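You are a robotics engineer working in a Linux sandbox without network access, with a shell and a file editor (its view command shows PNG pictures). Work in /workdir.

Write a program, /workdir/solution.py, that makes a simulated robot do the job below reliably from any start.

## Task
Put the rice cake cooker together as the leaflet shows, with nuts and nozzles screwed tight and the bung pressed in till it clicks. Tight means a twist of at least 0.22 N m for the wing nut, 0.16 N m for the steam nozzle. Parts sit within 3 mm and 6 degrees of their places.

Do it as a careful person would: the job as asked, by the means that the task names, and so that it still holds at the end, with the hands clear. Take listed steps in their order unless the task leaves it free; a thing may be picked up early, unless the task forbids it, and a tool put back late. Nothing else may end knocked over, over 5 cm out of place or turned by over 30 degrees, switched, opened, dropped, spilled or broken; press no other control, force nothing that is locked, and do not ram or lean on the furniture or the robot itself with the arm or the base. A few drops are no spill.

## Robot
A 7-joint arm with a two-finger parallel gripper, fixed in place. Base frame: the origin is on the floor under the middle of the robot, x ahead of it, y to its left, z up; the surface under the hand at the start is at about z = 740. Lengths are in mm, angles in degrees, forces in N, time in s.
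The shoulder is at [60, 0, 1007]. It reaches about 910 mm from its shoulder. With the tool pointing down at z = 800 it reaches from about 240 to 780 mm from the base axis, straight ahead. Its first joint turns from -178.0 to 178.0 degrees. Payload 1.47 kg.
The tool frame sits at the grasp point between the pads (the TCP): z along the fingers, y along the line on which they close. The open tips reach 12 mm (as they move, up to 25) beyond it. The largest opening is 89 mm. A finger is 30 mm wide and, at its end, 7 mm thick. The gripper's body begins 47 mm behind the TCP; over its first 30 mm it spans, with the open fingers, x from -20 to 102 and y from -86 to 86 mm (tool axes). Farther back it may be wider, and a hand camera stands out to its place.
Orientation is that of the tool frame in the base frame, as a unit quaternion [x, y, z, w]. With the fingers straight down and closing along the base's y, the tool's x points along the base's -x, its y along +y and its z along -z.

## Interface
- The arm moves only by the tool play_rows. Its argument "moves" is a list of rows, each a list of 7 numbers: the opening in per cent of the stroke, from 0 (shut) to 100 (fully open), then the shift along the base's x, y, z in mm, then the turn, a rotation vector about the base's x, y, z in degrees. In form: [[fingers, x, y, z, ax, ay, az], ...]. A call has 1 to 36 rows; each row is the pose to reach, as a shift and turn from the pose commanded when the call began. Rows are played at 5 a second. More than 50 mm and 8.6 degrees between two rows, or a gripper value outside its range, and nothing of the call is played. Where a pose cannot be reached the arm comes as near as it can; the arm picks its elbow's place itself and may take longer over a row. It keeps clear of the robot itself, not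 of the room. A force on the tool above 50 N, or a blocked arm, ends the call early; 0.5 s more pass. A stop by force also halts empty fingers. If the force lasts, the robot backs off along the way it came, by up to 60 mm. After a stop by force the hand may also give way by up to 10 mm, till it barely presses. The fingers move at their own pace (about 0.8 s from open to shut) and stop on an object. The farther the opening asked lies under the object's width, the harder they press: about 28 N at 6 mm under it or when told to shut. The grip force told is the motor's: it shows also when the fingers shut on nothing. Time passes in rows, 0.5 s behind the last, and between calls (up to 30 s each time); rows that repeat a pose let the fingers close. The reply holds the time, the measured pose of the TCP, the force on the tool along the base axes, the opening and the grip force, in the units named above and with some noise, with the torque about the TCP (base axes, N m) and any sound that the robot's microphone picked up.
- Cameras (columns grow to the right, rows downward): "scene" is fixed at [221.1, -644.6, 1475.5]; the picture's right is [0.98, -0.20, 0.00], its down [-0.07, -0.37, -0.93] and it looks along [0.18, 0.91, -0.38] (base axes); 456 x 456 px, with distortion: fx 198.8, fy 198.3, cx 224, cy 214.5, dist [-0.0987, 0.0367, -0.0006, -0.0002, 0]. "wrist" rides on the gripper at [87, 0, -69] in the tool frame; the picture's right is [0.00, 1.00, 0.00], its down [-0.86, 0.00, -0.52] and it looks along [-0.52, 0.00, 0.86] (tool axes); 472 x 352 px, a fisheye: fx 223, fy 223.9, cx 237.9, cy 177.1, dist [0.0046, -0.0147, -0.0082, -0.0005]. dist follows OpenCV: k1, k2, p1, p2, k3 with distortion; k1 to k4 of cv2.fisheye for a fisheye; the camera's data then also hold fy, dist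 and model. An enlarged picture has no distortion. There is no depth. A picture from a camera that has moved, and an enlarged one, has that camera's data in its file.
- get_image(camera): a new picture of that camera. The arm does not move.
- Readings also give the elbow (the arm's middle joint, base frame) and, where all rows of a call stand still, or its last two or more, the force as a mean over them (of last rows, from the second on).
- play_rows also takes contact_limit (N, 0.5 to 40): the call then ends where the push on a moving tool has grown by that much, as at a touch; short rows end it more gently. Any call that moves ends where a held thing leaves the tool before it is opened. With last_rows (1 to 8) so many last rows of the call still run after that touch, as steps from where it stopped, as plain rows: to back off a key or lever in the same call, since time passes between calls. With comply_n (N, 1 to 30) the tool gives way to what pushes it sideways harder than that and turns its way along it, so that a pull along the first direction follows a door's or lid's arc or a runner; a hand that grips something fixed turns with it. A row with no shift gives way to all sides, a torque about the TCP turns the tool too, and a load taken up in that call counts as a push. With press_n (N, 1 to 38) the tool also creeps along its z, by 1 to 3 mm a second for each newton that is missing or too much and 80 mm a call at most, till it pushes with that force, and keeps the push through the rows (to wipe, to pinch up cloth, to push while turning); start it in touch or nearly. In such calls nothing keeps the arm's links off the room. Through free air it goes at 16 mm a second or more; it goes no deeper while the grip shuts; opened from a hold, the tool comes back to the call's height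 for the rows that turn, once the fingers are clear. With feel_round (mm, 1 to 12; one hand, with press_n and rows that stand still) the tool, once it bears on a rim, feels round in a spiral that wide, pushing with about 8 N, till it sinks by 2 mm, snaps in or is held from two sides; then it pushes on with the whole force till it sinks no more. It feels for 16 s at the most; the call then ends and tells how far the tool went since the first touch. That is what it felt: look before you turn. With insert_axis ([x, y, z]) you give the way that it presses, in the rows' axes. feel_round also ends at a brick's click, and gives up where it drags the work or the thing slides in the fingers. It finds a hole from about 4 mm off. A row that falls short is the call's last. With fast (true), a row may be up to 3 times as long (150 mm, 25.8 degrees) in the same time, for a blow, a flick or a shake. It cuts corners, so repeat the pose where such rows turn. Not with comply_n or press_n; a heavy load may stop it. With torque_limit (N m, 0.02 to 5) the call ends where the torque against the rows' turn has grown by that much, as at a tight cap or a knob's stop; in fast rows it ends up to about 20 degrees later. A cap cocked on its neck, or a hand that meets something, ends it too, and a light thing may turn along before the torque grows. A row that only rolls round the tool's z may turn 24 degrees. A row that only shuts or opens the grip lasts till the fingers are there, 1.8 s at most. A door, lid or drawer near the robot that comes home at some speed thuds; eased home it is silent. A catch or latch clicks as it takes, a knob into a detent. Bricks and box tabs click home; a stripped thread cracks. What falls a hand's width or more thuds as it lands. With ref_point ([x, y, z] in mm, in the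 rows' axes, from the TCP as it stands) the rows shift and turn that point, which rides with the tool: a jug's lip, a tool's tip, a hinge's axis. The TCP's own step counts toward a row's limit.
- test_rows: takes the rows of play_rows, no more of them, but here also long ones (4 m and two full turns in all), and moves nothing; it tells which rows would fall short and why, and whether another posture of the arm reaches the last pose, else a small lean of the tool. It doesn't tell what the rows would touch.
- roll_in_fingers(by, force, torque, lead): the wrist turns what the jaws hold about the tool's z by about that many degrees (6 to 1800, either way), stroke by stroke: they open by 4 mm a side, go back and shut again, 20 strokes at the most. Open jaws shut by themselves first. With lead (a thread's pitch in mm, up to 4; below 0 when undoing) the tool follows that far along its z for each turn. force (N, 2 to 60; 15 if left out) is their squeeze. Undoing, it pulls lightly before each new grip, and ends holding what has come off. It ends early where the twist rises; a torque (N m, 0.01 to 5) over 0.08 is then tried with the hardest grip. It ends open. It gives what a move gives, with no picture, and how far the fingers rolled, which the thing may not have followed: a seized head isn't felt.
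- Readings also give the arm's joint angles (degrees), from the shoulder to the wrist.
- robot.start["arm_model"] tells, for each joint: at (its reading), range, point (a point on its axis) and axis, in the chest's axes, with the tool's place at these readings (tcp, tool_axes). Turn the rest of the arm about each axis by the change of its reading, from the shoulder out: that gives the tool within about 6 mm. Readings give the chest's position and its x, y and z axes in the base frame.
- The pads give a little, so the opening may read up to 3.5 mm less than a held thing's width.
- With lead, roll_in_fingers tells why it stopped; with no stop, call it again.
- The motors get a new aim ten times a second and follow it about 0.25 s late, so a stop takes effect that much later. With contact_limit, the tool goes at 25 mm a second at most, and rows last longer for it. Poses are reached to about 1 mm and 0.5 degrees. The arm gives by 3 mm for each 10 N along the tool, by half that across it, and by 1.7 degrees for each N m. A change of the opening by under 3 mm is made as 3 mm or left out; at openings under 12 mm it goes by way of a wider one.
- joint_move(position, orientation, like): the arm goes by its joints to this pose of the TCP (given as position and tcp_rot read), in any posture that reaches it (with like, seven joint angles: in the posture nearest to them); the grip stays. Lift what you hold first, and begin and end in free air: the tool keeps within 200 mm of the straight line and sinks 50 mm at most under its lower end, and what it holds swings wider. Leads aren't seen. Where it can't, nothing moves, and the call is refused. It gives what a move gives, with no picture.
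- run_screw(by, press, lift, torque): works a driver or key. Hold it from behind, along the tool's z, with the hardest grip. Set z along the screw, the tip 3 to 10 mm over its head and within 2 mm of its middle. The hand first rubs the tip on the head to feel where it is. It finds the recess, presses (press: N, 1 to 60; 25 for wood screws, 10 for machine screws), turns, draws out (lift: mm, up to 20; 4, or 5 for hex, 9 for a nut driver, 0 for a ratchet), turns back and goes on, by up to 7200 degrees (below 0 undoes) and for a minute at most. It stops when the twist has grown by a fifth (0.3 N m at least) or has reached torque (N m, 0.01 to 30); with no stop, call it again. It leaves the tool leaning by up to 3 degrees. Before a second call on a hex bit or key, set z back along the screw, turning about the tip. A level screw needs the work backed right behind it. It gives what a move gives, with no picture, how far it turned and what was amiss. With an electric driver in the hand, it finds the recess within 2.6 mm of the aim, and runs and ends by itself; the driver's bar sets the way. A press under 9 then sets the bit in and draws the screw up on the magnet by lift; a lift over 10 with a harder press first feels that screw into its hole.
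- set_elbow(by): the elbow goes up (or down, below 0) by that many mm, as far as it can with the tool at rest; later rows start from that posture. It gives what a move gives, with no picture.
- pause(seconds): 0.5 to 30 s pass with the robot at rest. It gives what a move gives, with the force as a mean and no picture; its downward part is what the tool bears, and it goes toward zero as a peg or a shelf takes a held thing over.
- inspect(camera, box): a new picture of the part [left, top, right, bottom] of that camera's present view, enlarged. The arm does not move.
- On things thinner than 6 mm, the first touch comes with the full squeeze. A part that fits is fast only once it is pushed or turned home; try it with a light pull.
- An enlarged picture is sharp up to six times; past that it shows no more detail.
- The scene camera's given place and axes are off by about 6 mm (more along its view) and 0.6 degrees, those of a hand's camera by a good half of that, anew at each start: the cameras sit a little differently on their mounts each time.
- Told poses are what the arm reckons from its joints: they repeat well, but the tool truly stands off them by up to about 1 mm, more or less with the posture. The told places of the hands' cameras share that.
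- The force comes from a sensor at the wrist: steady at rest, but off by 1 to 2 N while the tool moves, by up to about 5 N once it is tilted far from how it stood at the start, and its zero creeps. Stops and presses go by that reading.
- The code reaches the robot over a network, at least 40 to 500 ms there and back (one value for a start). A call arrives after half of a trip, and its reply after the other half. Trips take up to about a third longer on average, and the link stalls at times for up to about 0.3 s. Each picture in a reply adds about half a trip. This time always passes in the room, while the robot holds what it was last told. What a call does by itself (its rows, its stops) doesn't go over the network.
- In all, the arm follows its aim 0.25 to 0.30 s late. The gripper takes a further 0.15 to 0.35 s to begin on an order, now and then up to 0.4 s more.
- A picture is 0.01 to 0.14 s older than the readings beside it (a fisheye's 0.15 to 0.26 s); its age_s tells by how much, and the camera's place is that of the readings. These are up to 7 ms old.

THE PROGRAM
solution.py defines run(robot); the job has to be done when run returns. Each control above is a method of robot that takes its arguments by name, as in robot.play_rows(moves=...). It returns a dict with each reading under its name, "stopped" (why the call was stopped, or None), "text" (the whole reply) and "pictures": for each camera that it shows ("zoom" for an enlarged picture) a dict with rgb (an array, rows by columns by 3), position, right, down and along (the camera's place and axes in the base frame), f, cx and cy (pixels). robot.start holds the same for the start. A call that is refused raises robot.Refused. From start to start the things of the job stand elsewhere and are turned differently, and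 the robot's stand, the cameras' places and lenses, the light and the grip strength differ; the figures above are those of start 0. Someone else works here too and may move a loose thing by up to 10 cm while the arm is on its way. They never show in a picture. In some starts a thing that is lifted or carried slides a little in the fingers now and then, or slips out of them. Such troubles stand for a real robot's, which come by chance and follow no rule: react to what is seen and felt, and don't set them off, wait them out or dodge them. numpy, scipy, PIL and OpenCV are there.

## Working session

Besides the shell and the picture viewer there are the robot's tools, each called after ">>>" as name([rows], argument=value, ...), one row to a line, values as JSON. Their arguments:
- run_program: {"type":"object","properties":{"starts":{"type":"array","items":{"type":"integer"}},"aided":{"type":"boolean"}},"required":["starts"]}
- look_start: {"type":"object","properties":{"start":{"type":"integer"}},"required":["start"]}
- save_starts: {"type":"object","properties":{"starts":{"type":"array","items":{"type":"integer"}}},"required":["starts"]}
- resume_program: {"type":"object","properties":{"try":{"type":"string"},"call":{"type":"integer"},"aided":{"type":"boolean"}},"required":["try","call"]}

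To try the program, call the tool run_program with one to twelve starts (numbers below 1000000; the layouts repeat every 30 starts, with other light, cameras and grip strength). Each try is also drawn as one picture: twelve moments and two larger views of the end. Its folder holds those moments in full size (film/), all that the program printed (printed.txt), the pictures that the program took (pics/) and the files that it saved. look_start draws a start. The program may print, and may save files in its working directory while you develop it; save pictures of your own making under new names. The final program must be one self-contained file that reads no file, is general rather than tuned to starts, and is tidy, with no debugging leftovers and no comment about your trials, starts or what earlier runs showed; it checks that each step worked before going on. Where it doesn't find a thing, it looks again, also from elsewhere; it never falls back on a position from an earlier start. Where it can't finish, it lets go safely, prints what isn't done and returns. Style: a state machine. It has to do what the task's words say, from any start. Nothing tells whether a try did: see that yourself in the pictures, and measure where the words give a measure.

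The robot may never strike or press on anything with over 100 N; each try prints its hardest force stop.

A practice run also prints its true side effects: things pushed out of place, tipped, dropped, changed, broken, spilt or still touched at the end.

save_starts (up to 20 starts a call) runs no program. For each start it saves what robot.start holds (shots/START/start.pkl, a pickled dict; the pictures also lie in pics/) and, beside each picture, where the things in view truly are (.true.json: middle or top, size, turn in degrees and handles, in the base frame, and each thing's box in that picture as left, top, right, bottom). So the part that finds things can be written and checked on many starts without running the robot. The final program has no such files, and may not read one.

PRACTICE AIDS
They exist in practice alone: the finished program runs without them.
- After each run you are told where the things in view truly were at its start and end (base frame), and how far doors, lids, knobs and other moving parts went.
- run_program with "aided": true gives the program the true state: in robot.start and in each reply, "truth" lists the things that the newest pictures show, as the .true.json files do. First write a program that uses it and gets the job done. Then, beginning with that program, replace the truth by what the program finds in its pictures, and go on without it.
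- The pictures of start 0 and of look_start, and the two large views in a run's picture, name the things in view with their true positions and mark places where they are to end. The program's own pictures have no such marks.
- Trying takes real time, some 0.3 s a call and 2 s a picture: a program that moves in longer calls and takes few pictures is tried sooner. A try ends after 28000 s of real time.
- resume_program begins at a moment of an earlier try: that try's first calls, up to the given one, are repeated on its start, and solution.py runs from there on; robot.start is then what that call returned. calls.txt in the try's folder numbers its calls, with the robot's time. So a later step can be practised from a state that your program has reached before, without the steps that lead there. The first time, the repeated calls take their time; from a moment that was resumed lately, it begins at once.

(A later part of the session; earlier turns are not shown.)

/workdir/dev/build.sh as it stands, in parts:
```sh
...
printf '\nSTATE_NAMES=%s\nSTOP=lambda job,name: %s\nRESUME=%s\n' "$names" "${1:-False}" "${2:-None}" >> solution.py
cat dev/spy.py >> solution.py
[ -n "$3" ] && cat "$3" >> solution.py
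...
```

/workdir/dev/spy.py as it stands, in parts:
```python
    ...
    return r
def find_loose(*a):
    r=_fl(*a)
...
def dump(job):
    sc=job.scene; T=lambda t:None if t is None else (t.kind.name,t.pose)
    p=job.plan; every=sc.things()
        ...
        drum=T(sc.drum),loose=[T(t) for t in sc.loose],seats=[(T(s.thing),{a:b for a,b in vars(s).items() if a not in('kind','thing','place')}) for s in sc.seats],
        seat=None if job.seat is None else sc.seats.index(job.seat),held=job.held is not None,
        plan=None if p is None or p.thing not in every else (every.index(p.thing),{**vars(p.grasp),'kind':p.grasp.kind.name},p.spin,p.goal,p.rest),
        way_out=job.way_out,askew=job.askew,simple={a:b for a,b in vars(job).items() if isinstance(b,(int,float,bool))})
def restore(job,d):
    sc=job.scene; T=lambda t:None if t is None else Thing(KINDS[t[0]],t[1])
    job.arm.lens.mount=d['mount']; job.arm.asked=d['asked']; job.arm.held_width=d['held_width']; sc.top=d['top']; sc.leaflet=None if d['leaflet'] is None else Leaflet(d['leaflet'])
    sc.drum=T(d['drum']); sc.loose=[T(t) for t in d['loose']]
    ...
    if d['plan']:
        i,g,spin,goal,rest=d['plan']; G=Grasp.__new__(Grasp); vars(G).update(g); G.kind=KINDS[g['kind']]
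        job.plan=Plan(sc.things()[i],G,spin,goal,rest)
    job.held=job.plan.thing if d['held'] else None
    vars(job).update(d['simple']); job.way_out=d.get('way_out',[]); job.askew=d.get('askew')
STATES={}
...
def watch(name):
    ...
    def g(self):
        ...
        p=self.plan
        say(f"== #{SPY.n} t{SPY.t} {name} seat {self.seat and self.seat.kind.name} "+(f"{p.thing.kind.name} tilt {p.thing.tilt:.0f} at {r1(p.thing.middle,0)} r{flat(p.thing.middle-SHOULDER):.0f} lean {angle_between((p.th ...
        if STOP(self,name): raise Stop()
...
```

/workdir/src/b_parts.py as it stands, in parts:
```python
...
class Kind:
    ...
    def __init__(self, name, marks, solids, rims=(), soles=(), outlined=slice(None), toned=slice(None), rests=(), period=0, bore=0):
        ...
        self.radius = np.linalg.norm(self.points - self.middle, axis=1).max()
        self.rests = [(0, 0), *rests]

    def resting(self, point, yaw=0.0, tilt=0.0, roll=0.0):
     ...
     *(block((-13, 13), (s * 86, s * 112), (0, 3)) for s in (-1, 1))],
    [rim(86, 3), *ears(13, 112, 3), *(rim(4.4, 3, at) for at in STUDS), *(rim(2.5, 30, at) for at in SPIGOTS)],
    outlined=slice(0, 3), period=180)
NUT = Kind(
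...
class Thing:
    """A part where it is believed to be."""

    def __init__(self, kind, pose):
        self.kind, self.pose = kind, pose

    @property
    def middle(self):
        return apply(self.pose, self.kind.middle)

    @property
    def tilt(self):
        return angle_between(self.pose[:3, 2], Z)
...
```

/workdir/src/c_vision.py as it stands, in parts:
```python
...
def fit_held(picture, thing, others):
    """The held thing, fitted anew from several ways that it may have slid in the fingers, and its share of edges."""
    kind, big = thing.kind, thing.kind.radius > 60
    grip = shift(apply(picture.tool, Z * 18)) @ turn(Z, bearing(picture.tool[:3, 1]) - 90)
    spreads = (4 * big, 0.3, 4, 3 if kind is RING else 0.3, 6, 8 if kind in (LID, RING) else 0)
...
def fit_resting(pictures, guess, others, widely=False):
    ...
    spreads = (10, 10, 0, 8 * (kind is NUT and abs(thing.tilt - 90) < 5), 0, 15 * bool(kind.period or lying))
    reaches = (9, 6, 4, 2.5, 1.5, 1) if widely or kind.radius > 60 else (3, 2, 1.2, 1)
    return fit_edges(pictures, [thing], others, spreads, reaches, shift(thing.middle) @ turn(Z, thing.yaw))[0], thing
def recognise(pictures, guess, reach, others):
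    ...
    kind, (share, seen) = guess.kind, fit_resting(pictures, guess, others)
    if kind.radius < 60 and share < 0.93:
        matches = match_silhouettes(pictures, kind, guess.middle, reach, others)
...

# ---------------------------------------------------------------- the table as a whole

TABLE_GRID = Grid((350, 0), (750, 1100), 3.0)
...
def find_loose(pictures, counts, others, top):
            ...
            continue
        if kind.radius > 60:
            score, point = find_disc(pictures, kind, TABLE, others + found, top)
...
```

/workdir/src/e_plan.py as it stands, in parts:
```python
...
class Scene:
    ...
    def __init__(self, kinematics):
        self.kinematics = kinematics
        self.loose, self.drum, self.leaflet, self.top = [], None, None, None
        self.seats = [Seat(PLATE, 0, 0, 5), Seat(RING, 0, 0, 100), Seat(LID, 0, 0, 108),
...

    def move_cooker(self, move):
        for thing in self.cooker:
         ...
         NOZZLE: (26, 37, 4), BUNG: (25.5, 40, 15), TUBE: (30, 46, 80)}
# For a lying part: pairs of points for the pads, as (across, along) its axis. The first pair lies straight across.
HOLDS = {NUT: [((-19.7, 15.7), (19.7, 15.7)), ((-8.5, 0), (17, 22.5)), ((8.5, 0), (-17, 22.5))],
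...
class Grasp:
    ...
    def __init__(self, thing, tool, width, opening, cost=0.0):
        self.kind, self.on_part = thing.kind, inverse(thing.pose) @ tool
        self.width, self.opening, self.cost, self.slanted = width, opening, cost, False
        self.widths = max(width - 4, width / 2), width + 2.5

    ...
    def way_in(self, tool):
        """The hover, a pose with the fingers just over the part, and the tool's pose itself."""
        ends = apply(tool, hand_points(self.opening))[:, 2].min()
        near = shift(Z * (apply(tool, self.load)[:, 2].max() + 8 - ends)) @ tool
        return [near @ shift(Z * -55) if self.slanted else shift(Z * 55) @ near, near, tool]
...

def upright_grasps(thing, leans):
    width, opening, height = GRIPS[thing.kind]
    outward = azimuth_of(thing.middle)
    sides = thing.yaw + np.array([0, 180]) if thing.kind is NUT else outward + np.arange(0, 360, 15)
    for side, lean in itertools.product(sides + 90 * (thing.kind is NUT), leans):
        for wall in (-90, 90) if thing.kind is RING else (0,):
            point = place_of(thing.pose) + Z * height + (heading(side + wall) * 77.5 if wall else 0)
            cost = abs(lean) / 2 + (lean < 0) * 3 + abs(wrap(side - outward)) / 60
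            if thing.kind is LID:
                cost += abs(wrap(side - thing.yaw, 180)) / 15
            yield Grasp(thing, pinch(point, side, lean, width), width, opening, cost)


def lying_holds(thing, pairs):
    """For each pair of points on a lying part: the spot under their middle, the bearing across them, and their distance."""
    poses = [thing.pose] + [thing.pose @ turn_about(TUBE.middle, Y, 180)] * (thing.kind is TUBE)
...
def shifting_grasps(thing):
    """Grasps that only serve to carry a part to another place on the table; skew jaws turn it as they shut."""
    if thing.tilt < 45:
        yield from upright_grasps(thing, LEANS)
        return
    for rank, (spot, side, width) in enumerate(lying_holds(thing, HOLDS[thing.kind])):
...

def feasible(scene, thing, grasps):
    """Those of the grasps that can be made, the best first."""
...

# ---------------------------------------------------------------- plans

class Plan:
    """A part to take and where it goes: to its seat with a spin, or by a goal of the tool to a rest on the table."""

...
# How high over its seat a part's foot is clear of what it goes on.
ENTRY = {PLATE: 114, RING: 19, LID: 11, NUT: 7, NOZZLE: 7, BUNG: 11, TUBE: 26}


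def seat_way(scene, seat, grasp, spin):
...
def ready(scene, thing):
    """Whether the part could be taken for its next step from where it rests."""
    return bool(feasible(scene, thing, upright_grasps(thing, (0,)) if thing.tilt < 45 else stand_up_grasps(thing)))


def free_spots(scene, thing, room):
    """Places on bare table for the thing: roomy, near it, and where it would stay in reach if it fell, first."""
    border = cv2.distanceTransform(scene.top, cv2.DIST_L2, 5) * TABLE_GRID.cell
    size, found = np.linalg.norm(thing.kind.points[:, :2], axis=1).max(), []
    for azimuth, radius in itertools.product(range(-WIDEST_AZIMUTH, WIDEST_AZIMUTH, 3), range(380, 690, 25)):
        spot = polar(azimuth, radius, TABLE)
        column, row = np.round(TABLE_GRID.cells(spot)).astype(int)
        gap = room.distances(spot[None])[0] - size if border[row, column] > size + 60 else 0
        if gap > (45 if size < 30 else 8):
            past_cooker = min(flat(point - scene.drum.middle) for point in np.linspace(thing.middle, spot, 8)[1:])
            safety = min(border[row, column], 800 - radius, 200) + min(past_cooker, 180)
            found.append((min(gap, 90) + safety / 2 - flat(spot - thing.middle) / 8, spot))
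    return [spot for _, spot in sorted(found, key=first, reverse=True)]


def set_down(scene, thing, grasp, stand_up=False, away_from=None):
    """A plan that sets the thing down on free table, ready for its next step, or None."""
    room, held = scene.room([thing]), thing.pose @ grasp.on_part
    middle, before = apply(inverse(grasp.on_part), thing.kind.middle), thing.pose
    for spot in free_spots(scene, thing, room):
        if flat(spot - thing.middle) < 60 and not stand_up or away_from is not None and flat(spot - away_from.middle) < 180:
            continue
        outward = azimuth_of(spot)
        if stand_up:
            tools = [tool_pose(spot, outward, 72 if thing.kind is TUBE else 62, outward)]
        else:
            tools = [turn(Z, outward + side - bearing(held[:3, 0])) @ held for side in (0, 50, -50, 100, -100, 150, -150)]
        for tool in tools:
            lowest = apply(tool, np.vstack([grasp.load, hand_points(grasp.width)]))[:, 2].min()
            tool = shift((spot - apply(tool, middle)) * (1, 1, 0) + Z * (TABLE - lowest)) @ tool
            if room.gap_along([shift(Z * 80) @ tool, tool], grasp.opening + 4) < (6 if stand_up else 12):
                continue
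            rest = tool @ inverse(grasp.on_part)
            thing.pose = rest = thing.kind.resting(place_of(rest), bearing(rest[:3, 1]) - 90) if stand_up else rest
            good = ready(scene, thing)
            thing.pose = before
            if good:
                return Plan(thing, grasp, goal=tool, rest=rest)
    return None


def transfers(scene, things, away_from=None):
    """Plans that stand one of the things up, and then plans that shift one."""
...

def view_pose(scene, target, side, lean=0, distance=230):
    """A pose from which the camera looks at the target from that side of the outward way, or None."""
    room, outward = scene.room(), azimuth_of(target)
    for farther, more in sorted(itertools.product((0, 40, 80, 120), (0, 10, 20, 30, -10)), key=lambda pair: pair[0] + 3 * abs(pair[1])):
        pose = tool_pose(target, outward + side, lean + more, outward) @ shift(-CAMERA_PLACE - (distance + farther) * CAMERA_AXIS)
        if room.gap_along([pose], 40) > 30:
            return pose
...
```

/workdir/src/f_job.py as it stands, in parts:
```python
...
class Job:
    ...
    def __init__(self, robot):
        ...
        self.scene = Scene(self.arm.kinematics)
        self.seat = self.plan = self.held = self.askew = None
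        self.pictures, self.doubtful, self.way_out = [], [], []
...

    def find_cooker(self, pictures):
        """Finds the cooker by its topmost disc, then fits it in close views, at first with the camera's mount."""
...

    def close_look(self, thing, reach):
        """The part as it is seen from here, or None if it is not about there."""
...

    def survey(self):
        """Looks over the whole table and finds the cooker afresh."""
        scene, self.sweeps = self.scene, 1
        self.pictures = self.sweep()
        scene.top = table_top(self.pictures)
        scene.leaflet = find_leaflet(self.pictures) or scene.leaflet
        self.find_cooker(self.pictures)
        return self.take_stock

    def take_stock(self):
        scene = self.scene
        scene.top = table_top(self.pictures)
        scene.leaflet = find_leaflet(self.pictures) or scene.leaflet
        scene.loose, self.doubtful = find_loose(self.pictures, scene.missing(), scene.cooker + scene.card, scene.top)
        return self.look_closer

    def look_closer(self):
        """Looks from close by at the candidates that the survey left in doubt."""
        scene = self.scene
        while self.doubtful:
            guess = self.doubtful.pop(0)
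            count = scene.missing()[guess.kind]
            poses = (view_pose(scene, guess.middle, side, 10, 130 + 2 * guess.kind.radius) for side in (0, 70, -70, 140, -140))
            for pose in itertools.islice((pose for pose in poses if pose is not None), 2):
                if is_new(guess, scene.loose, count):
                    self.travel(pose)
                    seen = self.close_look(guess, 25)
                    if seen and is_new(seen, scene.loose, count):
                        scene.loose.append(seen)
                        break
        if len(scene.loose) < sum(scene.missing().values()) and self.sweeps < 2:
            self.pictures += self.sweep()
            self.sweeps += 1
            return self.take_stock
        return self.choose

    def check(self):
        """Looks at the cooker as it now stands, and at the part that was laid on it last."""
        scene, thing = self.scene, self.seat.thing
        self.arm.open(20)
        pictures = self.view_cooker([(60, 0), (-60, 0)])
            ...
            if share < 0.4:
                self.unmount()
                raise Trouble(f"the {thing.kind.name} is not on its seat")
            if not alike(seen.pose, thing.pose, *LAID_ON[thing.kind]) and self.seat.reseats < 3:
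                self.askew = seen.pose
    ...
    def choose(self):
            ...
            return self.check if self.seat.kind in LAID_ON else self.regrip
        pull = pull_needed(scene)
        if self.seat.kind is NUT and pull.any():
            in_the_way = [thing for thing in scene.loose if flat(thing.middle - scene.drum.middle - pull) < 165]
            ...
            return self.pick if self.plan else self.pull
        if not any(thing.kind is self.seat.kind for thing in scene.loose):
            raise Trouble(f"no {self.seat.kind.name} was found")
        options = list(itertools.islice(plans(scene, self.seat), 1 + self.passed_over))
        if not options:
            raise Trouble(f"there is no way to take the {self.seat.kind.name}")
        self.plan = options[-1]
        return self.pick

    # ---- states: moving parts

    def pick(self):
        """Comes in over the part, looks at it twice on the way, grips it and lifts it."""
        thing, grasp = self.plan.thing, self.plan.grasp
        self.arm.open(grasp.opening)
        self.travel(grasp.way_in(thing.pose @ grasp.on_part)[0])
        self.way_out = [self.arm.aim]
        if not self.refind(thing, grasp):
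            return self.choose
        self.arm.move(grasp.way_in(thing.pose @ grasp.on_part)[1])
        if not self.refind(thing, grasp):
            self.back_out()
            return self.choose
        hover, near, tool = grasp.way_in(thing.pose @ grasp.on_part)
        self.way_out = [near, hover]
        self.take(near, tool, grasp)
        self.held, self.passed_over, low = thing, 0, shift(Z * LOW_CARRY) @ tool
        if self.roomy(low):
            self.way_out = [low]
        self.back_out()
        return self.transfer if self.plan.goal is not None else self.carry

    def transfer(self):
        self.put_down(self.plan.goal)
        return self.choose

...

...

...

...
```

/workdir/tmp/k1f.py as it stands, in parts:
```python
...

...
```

View /workdir/tmp/a.png

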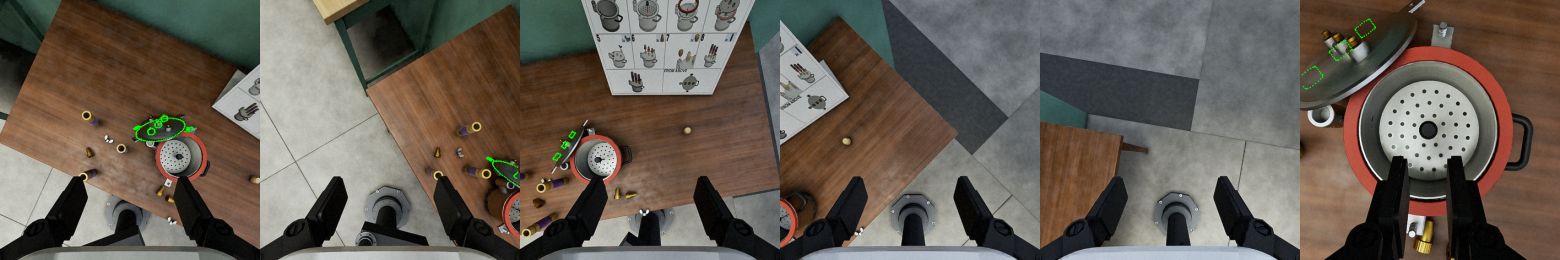

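```bash
cd /workdir; python3 - <<'E'
exec(open('tmp/ed.py').read())
# ---- parts
sub('b_parts','''        self.rests = [(0, 0), *rests]
''','''        self.big, self.rests = self.radius > 60, [(0, 0), *rests]
''')
sub('b_parts','''*(rim(2.5, 30, at) for at in SPIGOTS)],
''','''*(rim(2.5, 30, at) for at in SPIGOTS)],
    [rim(86, 0), *ears(13, 112, 0)], ''')
sub('b_parts','''[rim(86, 0), *ears(13, 112, 0)],     outlined''','''[rim(86, 0), *ears(13, 112, 0)], outlined''')
sub('b_parts','''    """A part where it is believed to be."""

    def __init__(self, kind, pose):
        self.kind, self.pose = kind, pose
''','''    """A part where it is believed to be. One that is askew has fallen onto or against something."""

    def __init__(self, kind, pose, askew=False):
        self.kind, self.pose, self.askew = kind, pose, askew
''')
sub('b_parts','''    @property
    def rolled(self):''','''    @property
    def lying(self):
        return not self.kind.big and self.tilt > 45

    @property
    def rolled(self):''')
# ---- vision
sub('c_vision','''    kind, big = thing.kind, thing.kind.radius > 60
''','''    kind, big = thing.kind, thing.kind.big
''')
sub('c_vision','widely or kind.radius > 60','widely or kind.big')
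sub('c_vision','if kind.radius < 60 and share','if not kind.big and share')
sub('c_vision','        if kind.radius > 60:','        if kind.big:')
sub('c_vision','''# ---------------------------------------------------------------- the table as a whole
''','''def rim_evidence(picture, kind, cooker):
    """How much each pixel looks like the rim of a big part, and not like the cooker's own edges."""
    if kind is RING:
        return picture.tones["red"] - 0.3
    bare = cv2.medianBlur((picture.tones["wood"] + picture.tones["red"] > 0.5).astype(np.uint8), 5)
    edges = cv2.Canny(picture.smooth.astype(np.uint8) if kind is PLATE else 255 * bare, 40, 80)
    for pixel in picture.project(visible_edges(picture, cooker, [])[:, :3]):
        cv2.circle(edges, tuple(int(c) for c in np.round(pixel)), 4, 0, -1)
    near = np.exp(-(cv2.distanceTransform(255 - edges, cv2.DIST_L2, 3) / 4) ** 2)
    return near - (1 - near) * (0.15 + 0.85 * bare)


def match_rims(pictures, kind, point, cooker, others):
    """Poses near point, at any tilt and height, at which a big part's rim suits the pictures, the best first."""
    radius, height = {RING: (78, 4), LID: (86, 2), PLATE: (65, 32)}[kind]
    grid, span = Grid(point, 240, 4.0), 22
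    levels = TABLE + grid.cell * np.arange(-span, 40 + span)
    layers = [(picture, rim_evidence(picture, kind, cooker) * picture.open_view(others)) for picture in pictures]
    volume = np.array([sum(picture.from_above(layer, grid, z) for picture, layer in layers) for z in levels])
    volume[levels < TABLE] = -9
    if kind is not PLATE:
        off_axis = np.linalg.norm(np.indices(grid.size).T - grid.cells(cooker[0].middle), axis=2) * grid.cell
        volume[(levels < TABLE + 98)[:, None, None] & (off_axis < 70)] = -9
    found, (depth, rows, columns) = [], np.array(volume.shape) - 2 * span
    for tilt in range(0, 85, 6):
        for axis in circle(0 * Z, 1, int(60 * np.sin(np.radians(tilt))) + 1):
            cells = np.round(apply(turn(axis, tilt), circle(0 * Z, radius, 32)) / grid.cell).astype(int) + span
            scores = sum(volume[z:z + depth, y:y + rows, x:x + columns] for x, y, z in cells)
            z, y, x = np.array(np.unravel_index(np.argmax(scores), scores.shape)) + span
            centre = [*(grid.corner + np.array([x, y]) * grid.cell), levels[z]]
            found.append((scores.max(), shift(centre) @ turn(axis, tilt) @ shift(-Z * height)))
    return [pose for _, pose in sorted(found, key=first, reverse=True)]


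def find_fallen(pictures, kind, point, cooker, others):
    """A big part near point, however it has come to lie, and its share of edges."""
    starts, fits = [], []
    for pose in match_rims(pictures, kind, point, cooker, others):
        if len(starts) < 4 and not any(alike(pose, other, 12, 14) for other in starts):
            starts.append(pose)
    for pose, yaw in itertools.product(starts, range(0, max(kind.period, 1), 12)):
        seen = Thing(kind, pose @ turn(Z, yaw), askew=True)
        share, hits = fit_edges(pictures, [seen], cooker, (6, 6, 6, 5, 5, 8 * bool(kind.period)), (6, 4, 2.5, 1.5, 1), seen.pose)
        fits.append((share * hits, share, seen))
    return max(fits, key=first)[1:]


# ---------------------------------------------------------------- the table as a whole
''')
# ---- plans
sub('e_plan','''        self.width, self.opening, self.cost, self.slanted = width, opening, cost, False
''','''        self.width, self.opening, self.cost, self.slanted, self.straight = width, opening, cost, False, thing.askew
''')
sub('e_plan','''        ends = apply(tool, hand_points(self.opening))[:, 2].min()
''','''        if self.straight:
            return [tool @ shift(Z * -back) for back in (90, 45, 0)]
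        ends = apply(tool, hand_points(self.opening))[:, 2].min()
''')
between('e_plan','def upright_grasps','def lying_holds','''def upright_grasps(thing, leans):
    """Grasps from over a part's top, with leans that count from the part's own axis."""
    kind, outward = thing.kind, azimuth_of(thing.middle)
    level = Thing(kind, shift(place_of(thing.pose)) @ turn(Z, thing.yaw), thing.askew)
    sides = thing.yaw + np.array([90, 270]) if kind is NUT else outward + np.arange(0, 360, 15)
    for side, lean, wall in itertools.product(sides, leans, (-90, 90) if kind is RING else (0,)):
        width, opening, height = PLATE_SIDE_GRIP if lean > 50 else GRIPS[kind]
        point = place_of(thing.pose) + Z * height + (heading(side + wall) * 77.5 if wall else 0)
        grasp = Grasp(level, pinch(point, side, lean, width), width, opening, abs(lean) / 2 + (lean < 0) * 3)
        grasp.cost += abs(wrap(side - outward)) / 60 + abs(wrap(side - thing.yaw, 180)) / 15 * (kind is LID)
        grasp.cost += angle_between((thing.pose @ grasp.on_part)[:3, 2], -Z) / 2 * thing.askew
        yield grasp


''')
sub('e_plan','''# For a lying part: pairs''','''PLATE_SIDE_GRIP = (19.5, 29, 61)
# For a lying part: pairs''')
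sub('e_plan','''    if thing.tilt < 45:
        yield from upright_grasps(thing, LEANS)
''','''    if not thing.lying:
        yield from upright_grasps(thing, LEANS + (60, 72) * (thing.kind is PLATE))
''')
between('e_plan','def feasible','# ---------------------------------------------------------------- plans','''def clearing(scene, thing):
    """The shift that frees a part that is askew, by the way on which it digs least into other things."""
    room, points, options = scene.room([thing]), apply(thing.pose, thing.kind.points), []
    away = heading(bearing(thing.middle - scene.drum.middle))
    for rank, way in enumerate((thing.pose[:3, 2], Z, unit(away + Z), unit(away + 0.1 * Z))):
        dug = 0
        for length in range(10, 170, 10):
            gap = room.distances(points + way * length).min()
            dug += min(gap, 0)
            if gap > 15 and length >= 30:
                break
        options.append((dug - 2 * rank, way * length))
    return max(options, key=first)[1]


def feasible(scene, thing, grasps):
    """Those of the grasps that can be made, the best first."""
    room, found = scene.room([thing]), []
    needed = min(3, room.distances(apply(thing.pose, thing.kind.points)).min() - 1)
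    freed = shift(clearing(scene, thing)) if thing.askew else None
    for grasp in sorted(grasps, key=lambda grasp: grasp.cost):
        if len(found) > 5 and grasp.cost - 8 > found[5].cost:
            break
        tool = thing.pose @ grasp.on_part
        for grasp.slanted in (True, False) if tool[2, 2] > -0.99 else (False,):
            way = grasp.way_in(tool)
            gap = room.gap_along(way, grasp.opening)
            if gap > 2 and thing.askew:
                leaves = room.gap_along([tool, freed @ tool], round(grasp.width)) > 2
            else:
                leaves = gap > 3 and min(room.distances(apply(pose, grasp.load)).min() for pose in way) > needed
            if leaves and apply(tool, hand_points(grasp.opening))[:, 2].min() > TABLE - 1:
                grasp.cost -= min(gap, 24) / 3
                found.append(grasp)
                break
    return sorted(found, key=lambda grasp: grasp.cost)


''')
sub('e_plan','''    """A part to take and where it goes: to its seat with a spin, or by a goal of the tool to a rest on the table."""''',
 '''    """A thing to move and where it goes: to its seat with a spin, or by a goal of the tool to a rest on the table."""''')
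sub('e_plan','upright_grasps(thing, (0,)) if thing.tilt < 45 else stand_up_grasps(thing)','stand_up_grasps(thing) if thing.lying else upright_grasps(thing, (0,))')
between('e_plan','def free_spots','def view_pose','''def free_spots(scene, thing, room):
    """Places on bare table for the thing: roomy, near it, and where it would stay in reach if it fell, first."""
    size, found = np.linalg.norm(thing.kind.points[:, :2], axis=1).max(), []
    for azimuth, radius in itertools.product(range(-WIDEST_AZIMUTH, WIDEST_AZIMUTH, 3), range(380, 690, 25)):
        spot = polar(azimuth, radius, TABLE)
        gap = room.distances(spot[None])[0] - size if scene.inland(spot) > size + 60 else 0
        if gap > (45 if size < 30 else 8):
            way = np.linspace(thing.middle, spot, 8)[1:]
            setting_out = thing.middle + heading(bearing(spot - thing.middle)) * 80
            safety = min(scene.inland(spot), 800 - radius, 200) + 2 * min(scene.inland(setting_out), 110)
            safety += min(*(flat(point - scene.drum.middle) for point in way), 180)
            found.append((min(gap, 90) + safety / 2 - flat(spot - thing.middle) / 8, spot))
    return [spot for _, spot in sorted(found, key=first, reverse=True)]


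def set_down(scene, thing, grasp, stand_up=False, away_from=None):
    """A plan that sets the thing down on free table, ready for its next step, or None."""
    room, held = scene.room([thing]), thing.pose @ grasp.on_part if thing.lying else grasp.on_part
    middle = apply(inverse(grasp.on_part), thing.kind.middle)
    for spot in free_spots(scene, thing, room):
        if flat(spot - thing.middle) < 60 and not stand_up or away_from is not None and flat(spot - away_from.middle) < 200:
            continue
        outward = azimuth_of(spot)
        if stand_up:
            tools = [tool_pose(spot, outward, 72 if thing.kind is TUBE else 62, outward)]
        else:
            tools = [turn(Z, outward + side - bearing(held[:3, 0])) @ held for side in (0, 50, -50, 100, -100, 150, -150)]
        for tool in tools:
            lowest = apply(tool, np.vstack([grasp.load, hand_points(grasp.width)]))[:, 2].min()
            tool = shift((spot - apply(tool, middle)) * (1, 1, 0) + Z * (TABLE - lowest)) @ tool
            if room.gap_along([shift(Z * 80) @ tool, tool], grasp.opening + 4) < (6 if stand_up else 12):
                continue
            rest = tool @ inverse(grasp.on_part)
            rest = thing.kind.resting(place_of(rest), bearing(rest[:3, 1]) - 90) if stand_up else rest
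            with scene.without(thing):
                if ready(scene, Thing(thing.kind, rest)):
                    return Plan(thing, grasp, goal=tool, rest=rest)
    return None


def transfers(scene, things, away_from=None):
    """Plans that stand one of the things up, and then plans that shift one."""
    for stand_up, thing in itertools.product((True, False), things):
        if thing.lying or not stand_up:
            for grasp in feasible(scene, thing, stand_up_grasps(thing) if stand_up else shifting_grasps(thing))[:3]:
                plan = set_down(scene, thing, grasp, stand_up, away_from)
                if plan:
                    yield plan


def takeable(scene, thing):
    return bool(feasible(scene, thing, shifting_grasps(thing)))


def shove(scene, way):
    """A plan that pushes the cooker by this shift, with the fingers' edges against its rim, or None."""
    drum, behind = scene.drum, bearing(-way)
    tall = scene.room([thing for thing in scene.cooker if thing.kind.big])
    for lean, side in itertools.product((0, -12, 12, -24, 24), (1, -1)):
        corner = place_of(drum.pose) + heading(behind) * 85 + Z * 95
        tool = tool_pose(corner, behind + 90 - 90 * side, lean, behind) @ shift([15 * side, 0, -finger_reach(30)])
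        start = shift(-STAND_OFF * unit(way)) @ tool
        if min(scene.room().gap_along([shift(Z * 50) @ start, start], 30), tall.gap(tool, 30),
               scene.room(scene.cooker).gap_along([tool, shift(way) @ tool, shift(way + Z * 40) @ tool], 30)) > 4:
            return Plan(drum, Grasp(drum, tool, 30, 30), goal=shift(way) @ tool)
    return None


def shoves(scene, stuck=None):
    """Plans that push the cooker, the shortest first, so that its seats are in reach and a stuck part can be taken."""
    room, points = scene.room(scene.cooker), np.vstack([points for thing in scene.cooker[:3] for points in thing.solids()])
    points = np.vstack([points, *(circle(place_of(scene.drum.pose) + Z * z, 72, 36) for z in (10, 25, 50))])
    needed = min(8, room.distances(points).min() - 2)
    for length, angle in itertools.product((35, 45, 70, 95), range(0, 360, 15)):
        way = heading(azimuth_of(scene.drum.middle) + 180 + wrap(angle)) * length
        if scene.inland(scene.drum.middle + way) > 100 and min(room.distances(points + way * share).min() for share in (0.3, 0.6, 1)) > needed:
            plan = shove(scene, way)
            scene.move_cooker(shift(way))
            helps = plan and scene.in_reach(697) and (stuck is None or takeable(scene, stuck))
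            scene.move_cooker(shift(-way))
            if helps:
                yield plan


def plans(scene, seat):
    """All ways on toward filling the seat, the most direct first; the later ones make room."""
    if seat.kind is NUT and not scene.in_reach(704):
        yield from shoves(scene)
        near = [thing for thing in scene.loose if flat(thing.middle - scene.drum.middle) < 200]
        yield from transfers(scene, sorted(near, key=lambda thing: flat(thing.middle - SHOULDER)), scene.drum)
        return
    things = [thing for thing in scene.loose if thing.kind is seat.kind]
    leans = (0,) if seat.kind in (NUT, NOZZLE, BUNG) else LEANS if seat.kind is LID else LEANS[:5]
    for lean, thing in itertools.product(leans, things):
        for grasp in [] if thing.lying else feasible(scene, thing, upright_grasps(thing, [lean]))[:4]:
            spin = seat_spin(scene, seat, thing, grasp)
            if spin is not None:
                yield Plan(thing, grasp, spin)
    yield from transfers(scene, things)
    pairs = [(thing, other) for thing in things for other in scene.loose
             if other is not thing and not other.kind.big and flat(other.middle - thing.middle) < 170]
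    pairs.sort(key=lambda pair: flat(pair[1].middle - pair[0].middle))
    for thing, other in pairs:
        with scene.without(other):
            frees = takeable(scene, thing)
        if frees:
            yield from transfers(scene, [other], thing)
    for thing in things:
        if flat(thing.middle - scene.drum.middle) < 240:
            yield from shoves(scene, thing)
    for thing, other in pairs:
        yield from transfers(scene, [other], thing)


''')
sub('e_plan','''def view_pose(scene, target, side, lean=0, distance=230):
    """A pose from which the camera looks at the target from that side of the outward way, or None."""''','''def view_pose(scene, target, side, lean=0, distance=230, slant=0):
    """A pose from which the camera looks at the target from that side of the outward way, or None. A slant lowers it."""''')
sub('e_plan','''        pose = tool_pose(target, outward + side, lean + more, outward) @ shift(-CAMERA_PLACE - (distance + farther) * CAMERA_AXIS)
''','''        pose = tool_pose(target, outward + side, lean + more, outward) @ turn(Y, -slant)
        pose = pose @ shift(-CAMERA_PLACE - (distance + farther) * CAMERA_AXIS)
''')
sub('e_plan','''ENTRY = {PLATE: 114, RING: 19, LID: 11, NUT: 7, NOZZLE: 7, BUNG: 11, TUBE: 26}
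''','''ENTRY = {PLATE: 114, RING: 19, LID: 11, NUT: 7, NOZZLE: 7, BUNG: 11, TUBE: 26}
STAND_OFF = 15  # How far from the cooker's rim the fingers come down to push it.
''')
sub('e_plan','''    def move_cooker(self, move):''','''    def in_reach(self, radius):
        return all(300 < flat(place_of(self.seat_pose(seat)) - SHOULDER) < radius for seat in self.seats)

    def inland(self, point):
        """How far the point is from the table's edges."""
        column, row = np.round(TABLE_GRID.cells(point)).astype(int)
        return self.margins[row, column]

    def note_table(self, pictures):
        self.top = table_top(pictures)
        self.margins = cv2.distanceTransform(self.top, cv2.DIST_L2, 5) * TABLE_GRID.cell
        self.leaflet = find_leaflet(pictures) or self.leaflet

    @contextlib.contextmanager
    def without(self, thing):
        loose, self.loose = self.loose, [other for other in self.loose if other is not thing]
        yield
        self.loose = loose

    def move_cooker(self, move):''')
sub('e_plan','self.loose, self.drum, self.leaflet, self.top = [], None, None, None','self.loose, self.drum, self.leaflet, self.top, self.margins = [], None, None, None, None')
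sub('a_geom','import functools','import contextlib\nimport functools')
# ---- job
sub('f_job','self.askew','self.cocked',0)
sub('f_job','self.seat = self.plan = self.held = self.cocked = None','self.seat = self.plan = self.held = self.cocked = self.fallen = None')
between('f_job','    def survey(self):','    def look_closer','''    def survey(self):
        """Looks over the whole table."""
        self.pictures, self.sweeps = self.sweep(), 1
        self.scene.note_table(self.pictures)
        self.scene.loose = [thing for thing in self.scene.loose if not (self.fallen and thing.kind is self.fallen.kind)]
        return self.look_round if self.fallen else self.find_cooker

    def look_round(self):
        """Looks from all sides, and from well above it, at the place where a big part fell."""
        scene, kind, pictures = self.scene, self.fallen.kind, []
        point = self.fallen.middle * (1, 1, 0) + Z * (TABLE + 70)
        self.arm.open(STROKE)
        for side, lean, slant in ((0, 25, 0), (50, 0, 10), (100, 0, 15), (150, 0, 10), (-150, 0, 10), (-100, 0, 15), (-50, 0, 10)):
            pose = view_pose(scene, point, side, lean, 380, slant)
            if pose is not None:
                self.travel(pose)
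                pictures.append(self.arm.picture(np.vstack([circle(point + Z * z, 200, 16) for z in (-70, 70)])))
        share, seen = find_fallen(pictures, kind, point, scene.cooker, [Floor(scene.top), *scene.card]) if pictures else (0, None)
        plain = seen and alike(seen.pose, kind.resting(seen.middle, seen.yaw), 3, 3) and flat(seen.middle - scene.drum.middle) > 230
        self.fallen = seen if share > 0.45 and not plain else None
        scene.loose += [seen] * bool(self.fallen)
        return self.find_cooker

    def find_cooker(self):
        """Finds the cooker by its topmost disc, then fits it in close views, at first with the camera's mount."""
        scene, pictures = self.scene, self.pictures
        discs = [thing for thing in scene.cooker if thing.kind in (RING, LID)]
        kind, foot = (discs[-1].kind, discs[-1].pose[2, 3]) if discs else (DRUM, TABLE)
        score, point = find_disc(pictures, kind, foot, [], scene.top)
        if not self.calibrated:
            if score < 0.5:
                raise Trouble("the drum is not in view")
            scene.drum = Thing(DRUM, DRUM.resting(point))
        elif score > 0.6 and flat(point - scene.drum.middle) > 10 and not self.fallen:
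            scene.move_cooker(shift(point - place_of(scene.drum.pose)))
        self.arm.open(20)
        close = self.view_cooker([(0, 31), (80, 0), (-80, 0), (150, 0)])
        for reaches in ((14, 9, 6), (6, 4, 2.5, 1.5, 1)):
            if not self.fallen:
                match_yaw(close, scene.cooker)
            share = self.fit_cooker(close + best_views(pictures, scene.drum.middle + Z * 40, [], 3), reaches)
        if share < 0.35 and not self.fallen:
            if not self.calibrated:
                self.arm.lens.mount = np.zeros(6)
            raise Trouble("the cooker's edges are not where they should be")
        self.calibrated = True
        return self.take_stock

    def take_stock(self):
        """Finds the loose parts in the pictures of the table."""
        scene, fallen = self.scene, [self.fallen] * bool(self.fallen)
        scene.note_table(self.pictures)
        counts = {**scene.missing(), **{thing.kind: 0 for thing in fallen}}
        found, self.doubtful = find_loose(self.pictures, counts, scene.cooker + scene.card + fallen, scene.top)
        scene.loose = fallen + found
        return self.look_closer

''')
between('f_job','    def find_cooker(self, pictures):','    def close_look','')
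sub('f_job','''            count = scene.missing()[guess.kind]
''','''            count = scene.missing()[guess.kind]
            if not guess.kind.big and self.big_part_missing():
                break
''')
sub('f_job','''    def close_look(self''','''    def big_part_missing(self):
        found = [thing.kind for thing in self.scene.loose]
        return any(kind.big and count > found.count(kind) for kind, count in self.scene.missing().items())

    def close_look(self''')
between('f_job','        pull = pull_needed(scene)\n        if self.seat.kind is NUT','    def transfer','''        if not any(thing.kind is self.seat.kind for thing in scene.loose):
            if self.seat.kind.big and self.troubles % 2:
                self.fallen = Thing(self.seat.kind, scene.drum.pose)
            raise Trouble(f"no {self.seat.kind.name} was found")
        options = list(itertools.islice(plans(scene, self.seat), 1 + self.passed_over))
        if not options:
            raise Trouble(f"there is no way to take the {self.seat.kind.name}")
        self.plan = options[-1]
        return self.push_cooker if self.plan.thing is scene.drum else self.pick

    # ---- states: moving parts

    def pick(self):
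        """Comes in over the part, looks at it twice on the way, grips it and lifts it."""
        thing, grasp = self.plan.thing, self.plan.grasp
        self.arm.open(grasp.opening)
        self.travel(grasp.way_in(thing.pose @ grasp.on_part)[0])
        self.way_out = [self.arm.aim]
        if thing.askew:
            return self.free_part
        if not self.refind(thing, grasp):
            return self.choose
        self.arm.move(grasp.way_in(thing.pose @ grasp.on_part)[1])
        if not self.refind(thing, grasp):
            self.back_out()
            return self.choose
        hover, near, tool = grasp.way_in(thing.pose @ grasp.on_part)
        self.way_out = [near, hover]
        self.take(near, tool, grasp)
        self.held, self.passed_over, low = thing, 0, shift(Z * LOW_CARRY) @ tool
        if self.roomy(low):
            self.way_out = [low]
        self.back_out()
        return self.transfer if self.plan.goal is not None else self.carry

    def free_part(self):
        """Grips a part that is askew and draws it clear of what it lies on."""
        thing, grasp = self.plan.thing, self.plan.grasp
        _, near, tool = grasp.way_in(thing.pose @ grasp.on_part)
        self.take(near, tool, grasp)
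        if self.arm.feel(shift(clearing(self.scene, thing)) @ self.arm.aim, force=12, pace=5):
            self.arm.move(tool)
            raise Trouble(f"the {thing.kind.name} is caught")
        self.held, self.fallen, self.way_out, self.passed_over, thing.askew = thing, None, [], 0, False
        return self.transfer if self.plan.goal is not None else self.carry

''')
between('f_job','    def pull(self):','    # ---- states: fastening','''    def push_cooker(self):
        """Pushes the cooker over the table by its rim."""
        arm, tool = self.arm, self.scene.drum.pose @ self.plan.grasp.on_part
        back = shift(STAND_OFF * unit(place_of(tool) - place_of(self.plan.goal)))
        arm.open(self.plan.grasp.opening)
        self.travel(shift(Z * 50) @ back @ tool)
        if arm.feel(back @ tool):
            raise Trouble("the fingers met something on the way down")
        arm.feel(self.plan.goal, force=12)
        self.scene.move_cooker(arm.aim @ inverse(tool))
        arm.move(back @ arm.aim)
        self.rise(60)
        return self.survey

''')
sub('f_job','''                self.unmount()
                raise Trouble(f"the {thing.kind.name} is not on its seat")''','''                self.unmount()
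                self.fallen = thing if thing.kind.big else None
                raise Trouble(f"the {thing.kind.name} is not on its seat")''')
sub('f_job','''        self.held = None
        self.arm.open(max''','''        if self.held and self.held.kind.big:
            self.fallen = self.in_hand()
        self.held = None
        self.arm.open(max''')
s=open('dev/spy.py').read()
s=s.replace("T=lambda t:None if t is None else (t.kind.name,t.pose)","T=lambda t:None if t is None else (t.kind.name,t.pose,t.askew)")
s=s.replace("Thing(KINDS[t[0]],t[1])","Thing(KINDS[t[0]],*t[1:])").replace("askew=job.askew","askew=job.cocked,fallen=T(job.fallen)").replace("job.askew=d.get('askew')","job.cocked=d.get('askew'); job.fallen=next((t for t in sc.loose if t.askew),T(d.get('fallen')))")
s=s.replace("sc.top=d['top'];","sc.top=d['top']; sc.margins=cv2.distanceTransform(sc.top,cv2.DIST_L2,5)*TABLE_GRID.cell;").replace("vars(G).update(g);","G.straight=False; vars(G).update(g);")
s=s.replace("seat=None if job.seat is None else","seat=None if job.seat not in sc.seats else")
s=s.replace("def find_loose(*a):","""_ff=find_fallen
def find_fallen(*a):
    QUIET.append(1); r=_ff(*a); QUIET.pop()
    say(f"    FALLEN #{SPY.n} {r[1].kind.name} {len(a[0])}pic {r[0]:.2f} at {r1(r[1].middle,0)} {terr(r[1])}")
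    return r
def find_loose(*a):""")
s=s.replace("if name=='pick' else ''","if name=='pick' else f'by {r1(place_of(p.goal)-place_of(p.thing.pose@p.grasp.on_part),0)}' if name=='push_cooker' else ''")
open('dev/spy.py','w').write(s)
s=open('tmp/r1.py').read()
s=s.replace("Thing(KINDS[t[0]],t[1])","Thing(KINDS[t[0]],*t[1:])").replace("sc.top=s['top'];","sc.top=s['top']; sc.margins=None if sc.top is None else cv2.distanceTransform(sc.top,cv2.DIST_L2,5)*TABLE_GRID.cell;")
open('tmp/r1.py','w').write(s)
s=open('tmp/q1.py').read()
s=s.replace("o.kind.radius=99","o.kind.big=True").replace("            if ok:\n","            if ok and p.thing is sc.drum: why='shove%.0f'%flat(place_of(p.goal)-place_of(p.thing.pose@p.grasp.on_part))\n            elif ok:\n")
open('tmp/q1.py','w').write(s)
E
grep -n 'radius [<>]\|tilt [<>]' src/*.py; time bash tmp/q1.sh; grep -o 'shove[0-9]*' tmp/q1.txt | sort | uniq -c; grep FAIL tmp/q1.txt | awk '{print $2,$3,$4,$5,$6,$7,$11}' | sort -k2.2n | paste - - - 
```

```text
src/b_parts.py:53:        self.big, self.rests = self.radius > 60, [(0, 0), *rests]
src/b_parts.py:127:        return not self.kind.big and self.tilt > 45
src/c_vision.py:337:    kind, lying, thing = guess.kind, 45 < guess.tilt < 135, Thing(guess.kind, guess.pose)
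src/c_vision.py:356:    if seen.tilt < 45 and guess.tilt < 45:
src/e_plan.py:224:        if thing.tilt < 170:
src/f_job.py:122:        return seen if share > (0.55 if thing.kind.radius < 50 else 0.3) else None
src/f_job.py:379:        if kind.radius > 50:
<160 64/66
<130 38/38
<105 24/24
bung 32/32
nut 31/32
zzle 32/32
tube 31/32
time 4.53906
     46 shove35
      4 shove45
      5 shove70
      1 shove95
nut r146 rel-1 drum0 R762 tilt0 	tube r157 rel-24 drum-10 R758 tilt90 	
real	5m20.385s
user	9m31.021s
sys	0m1.222s
```

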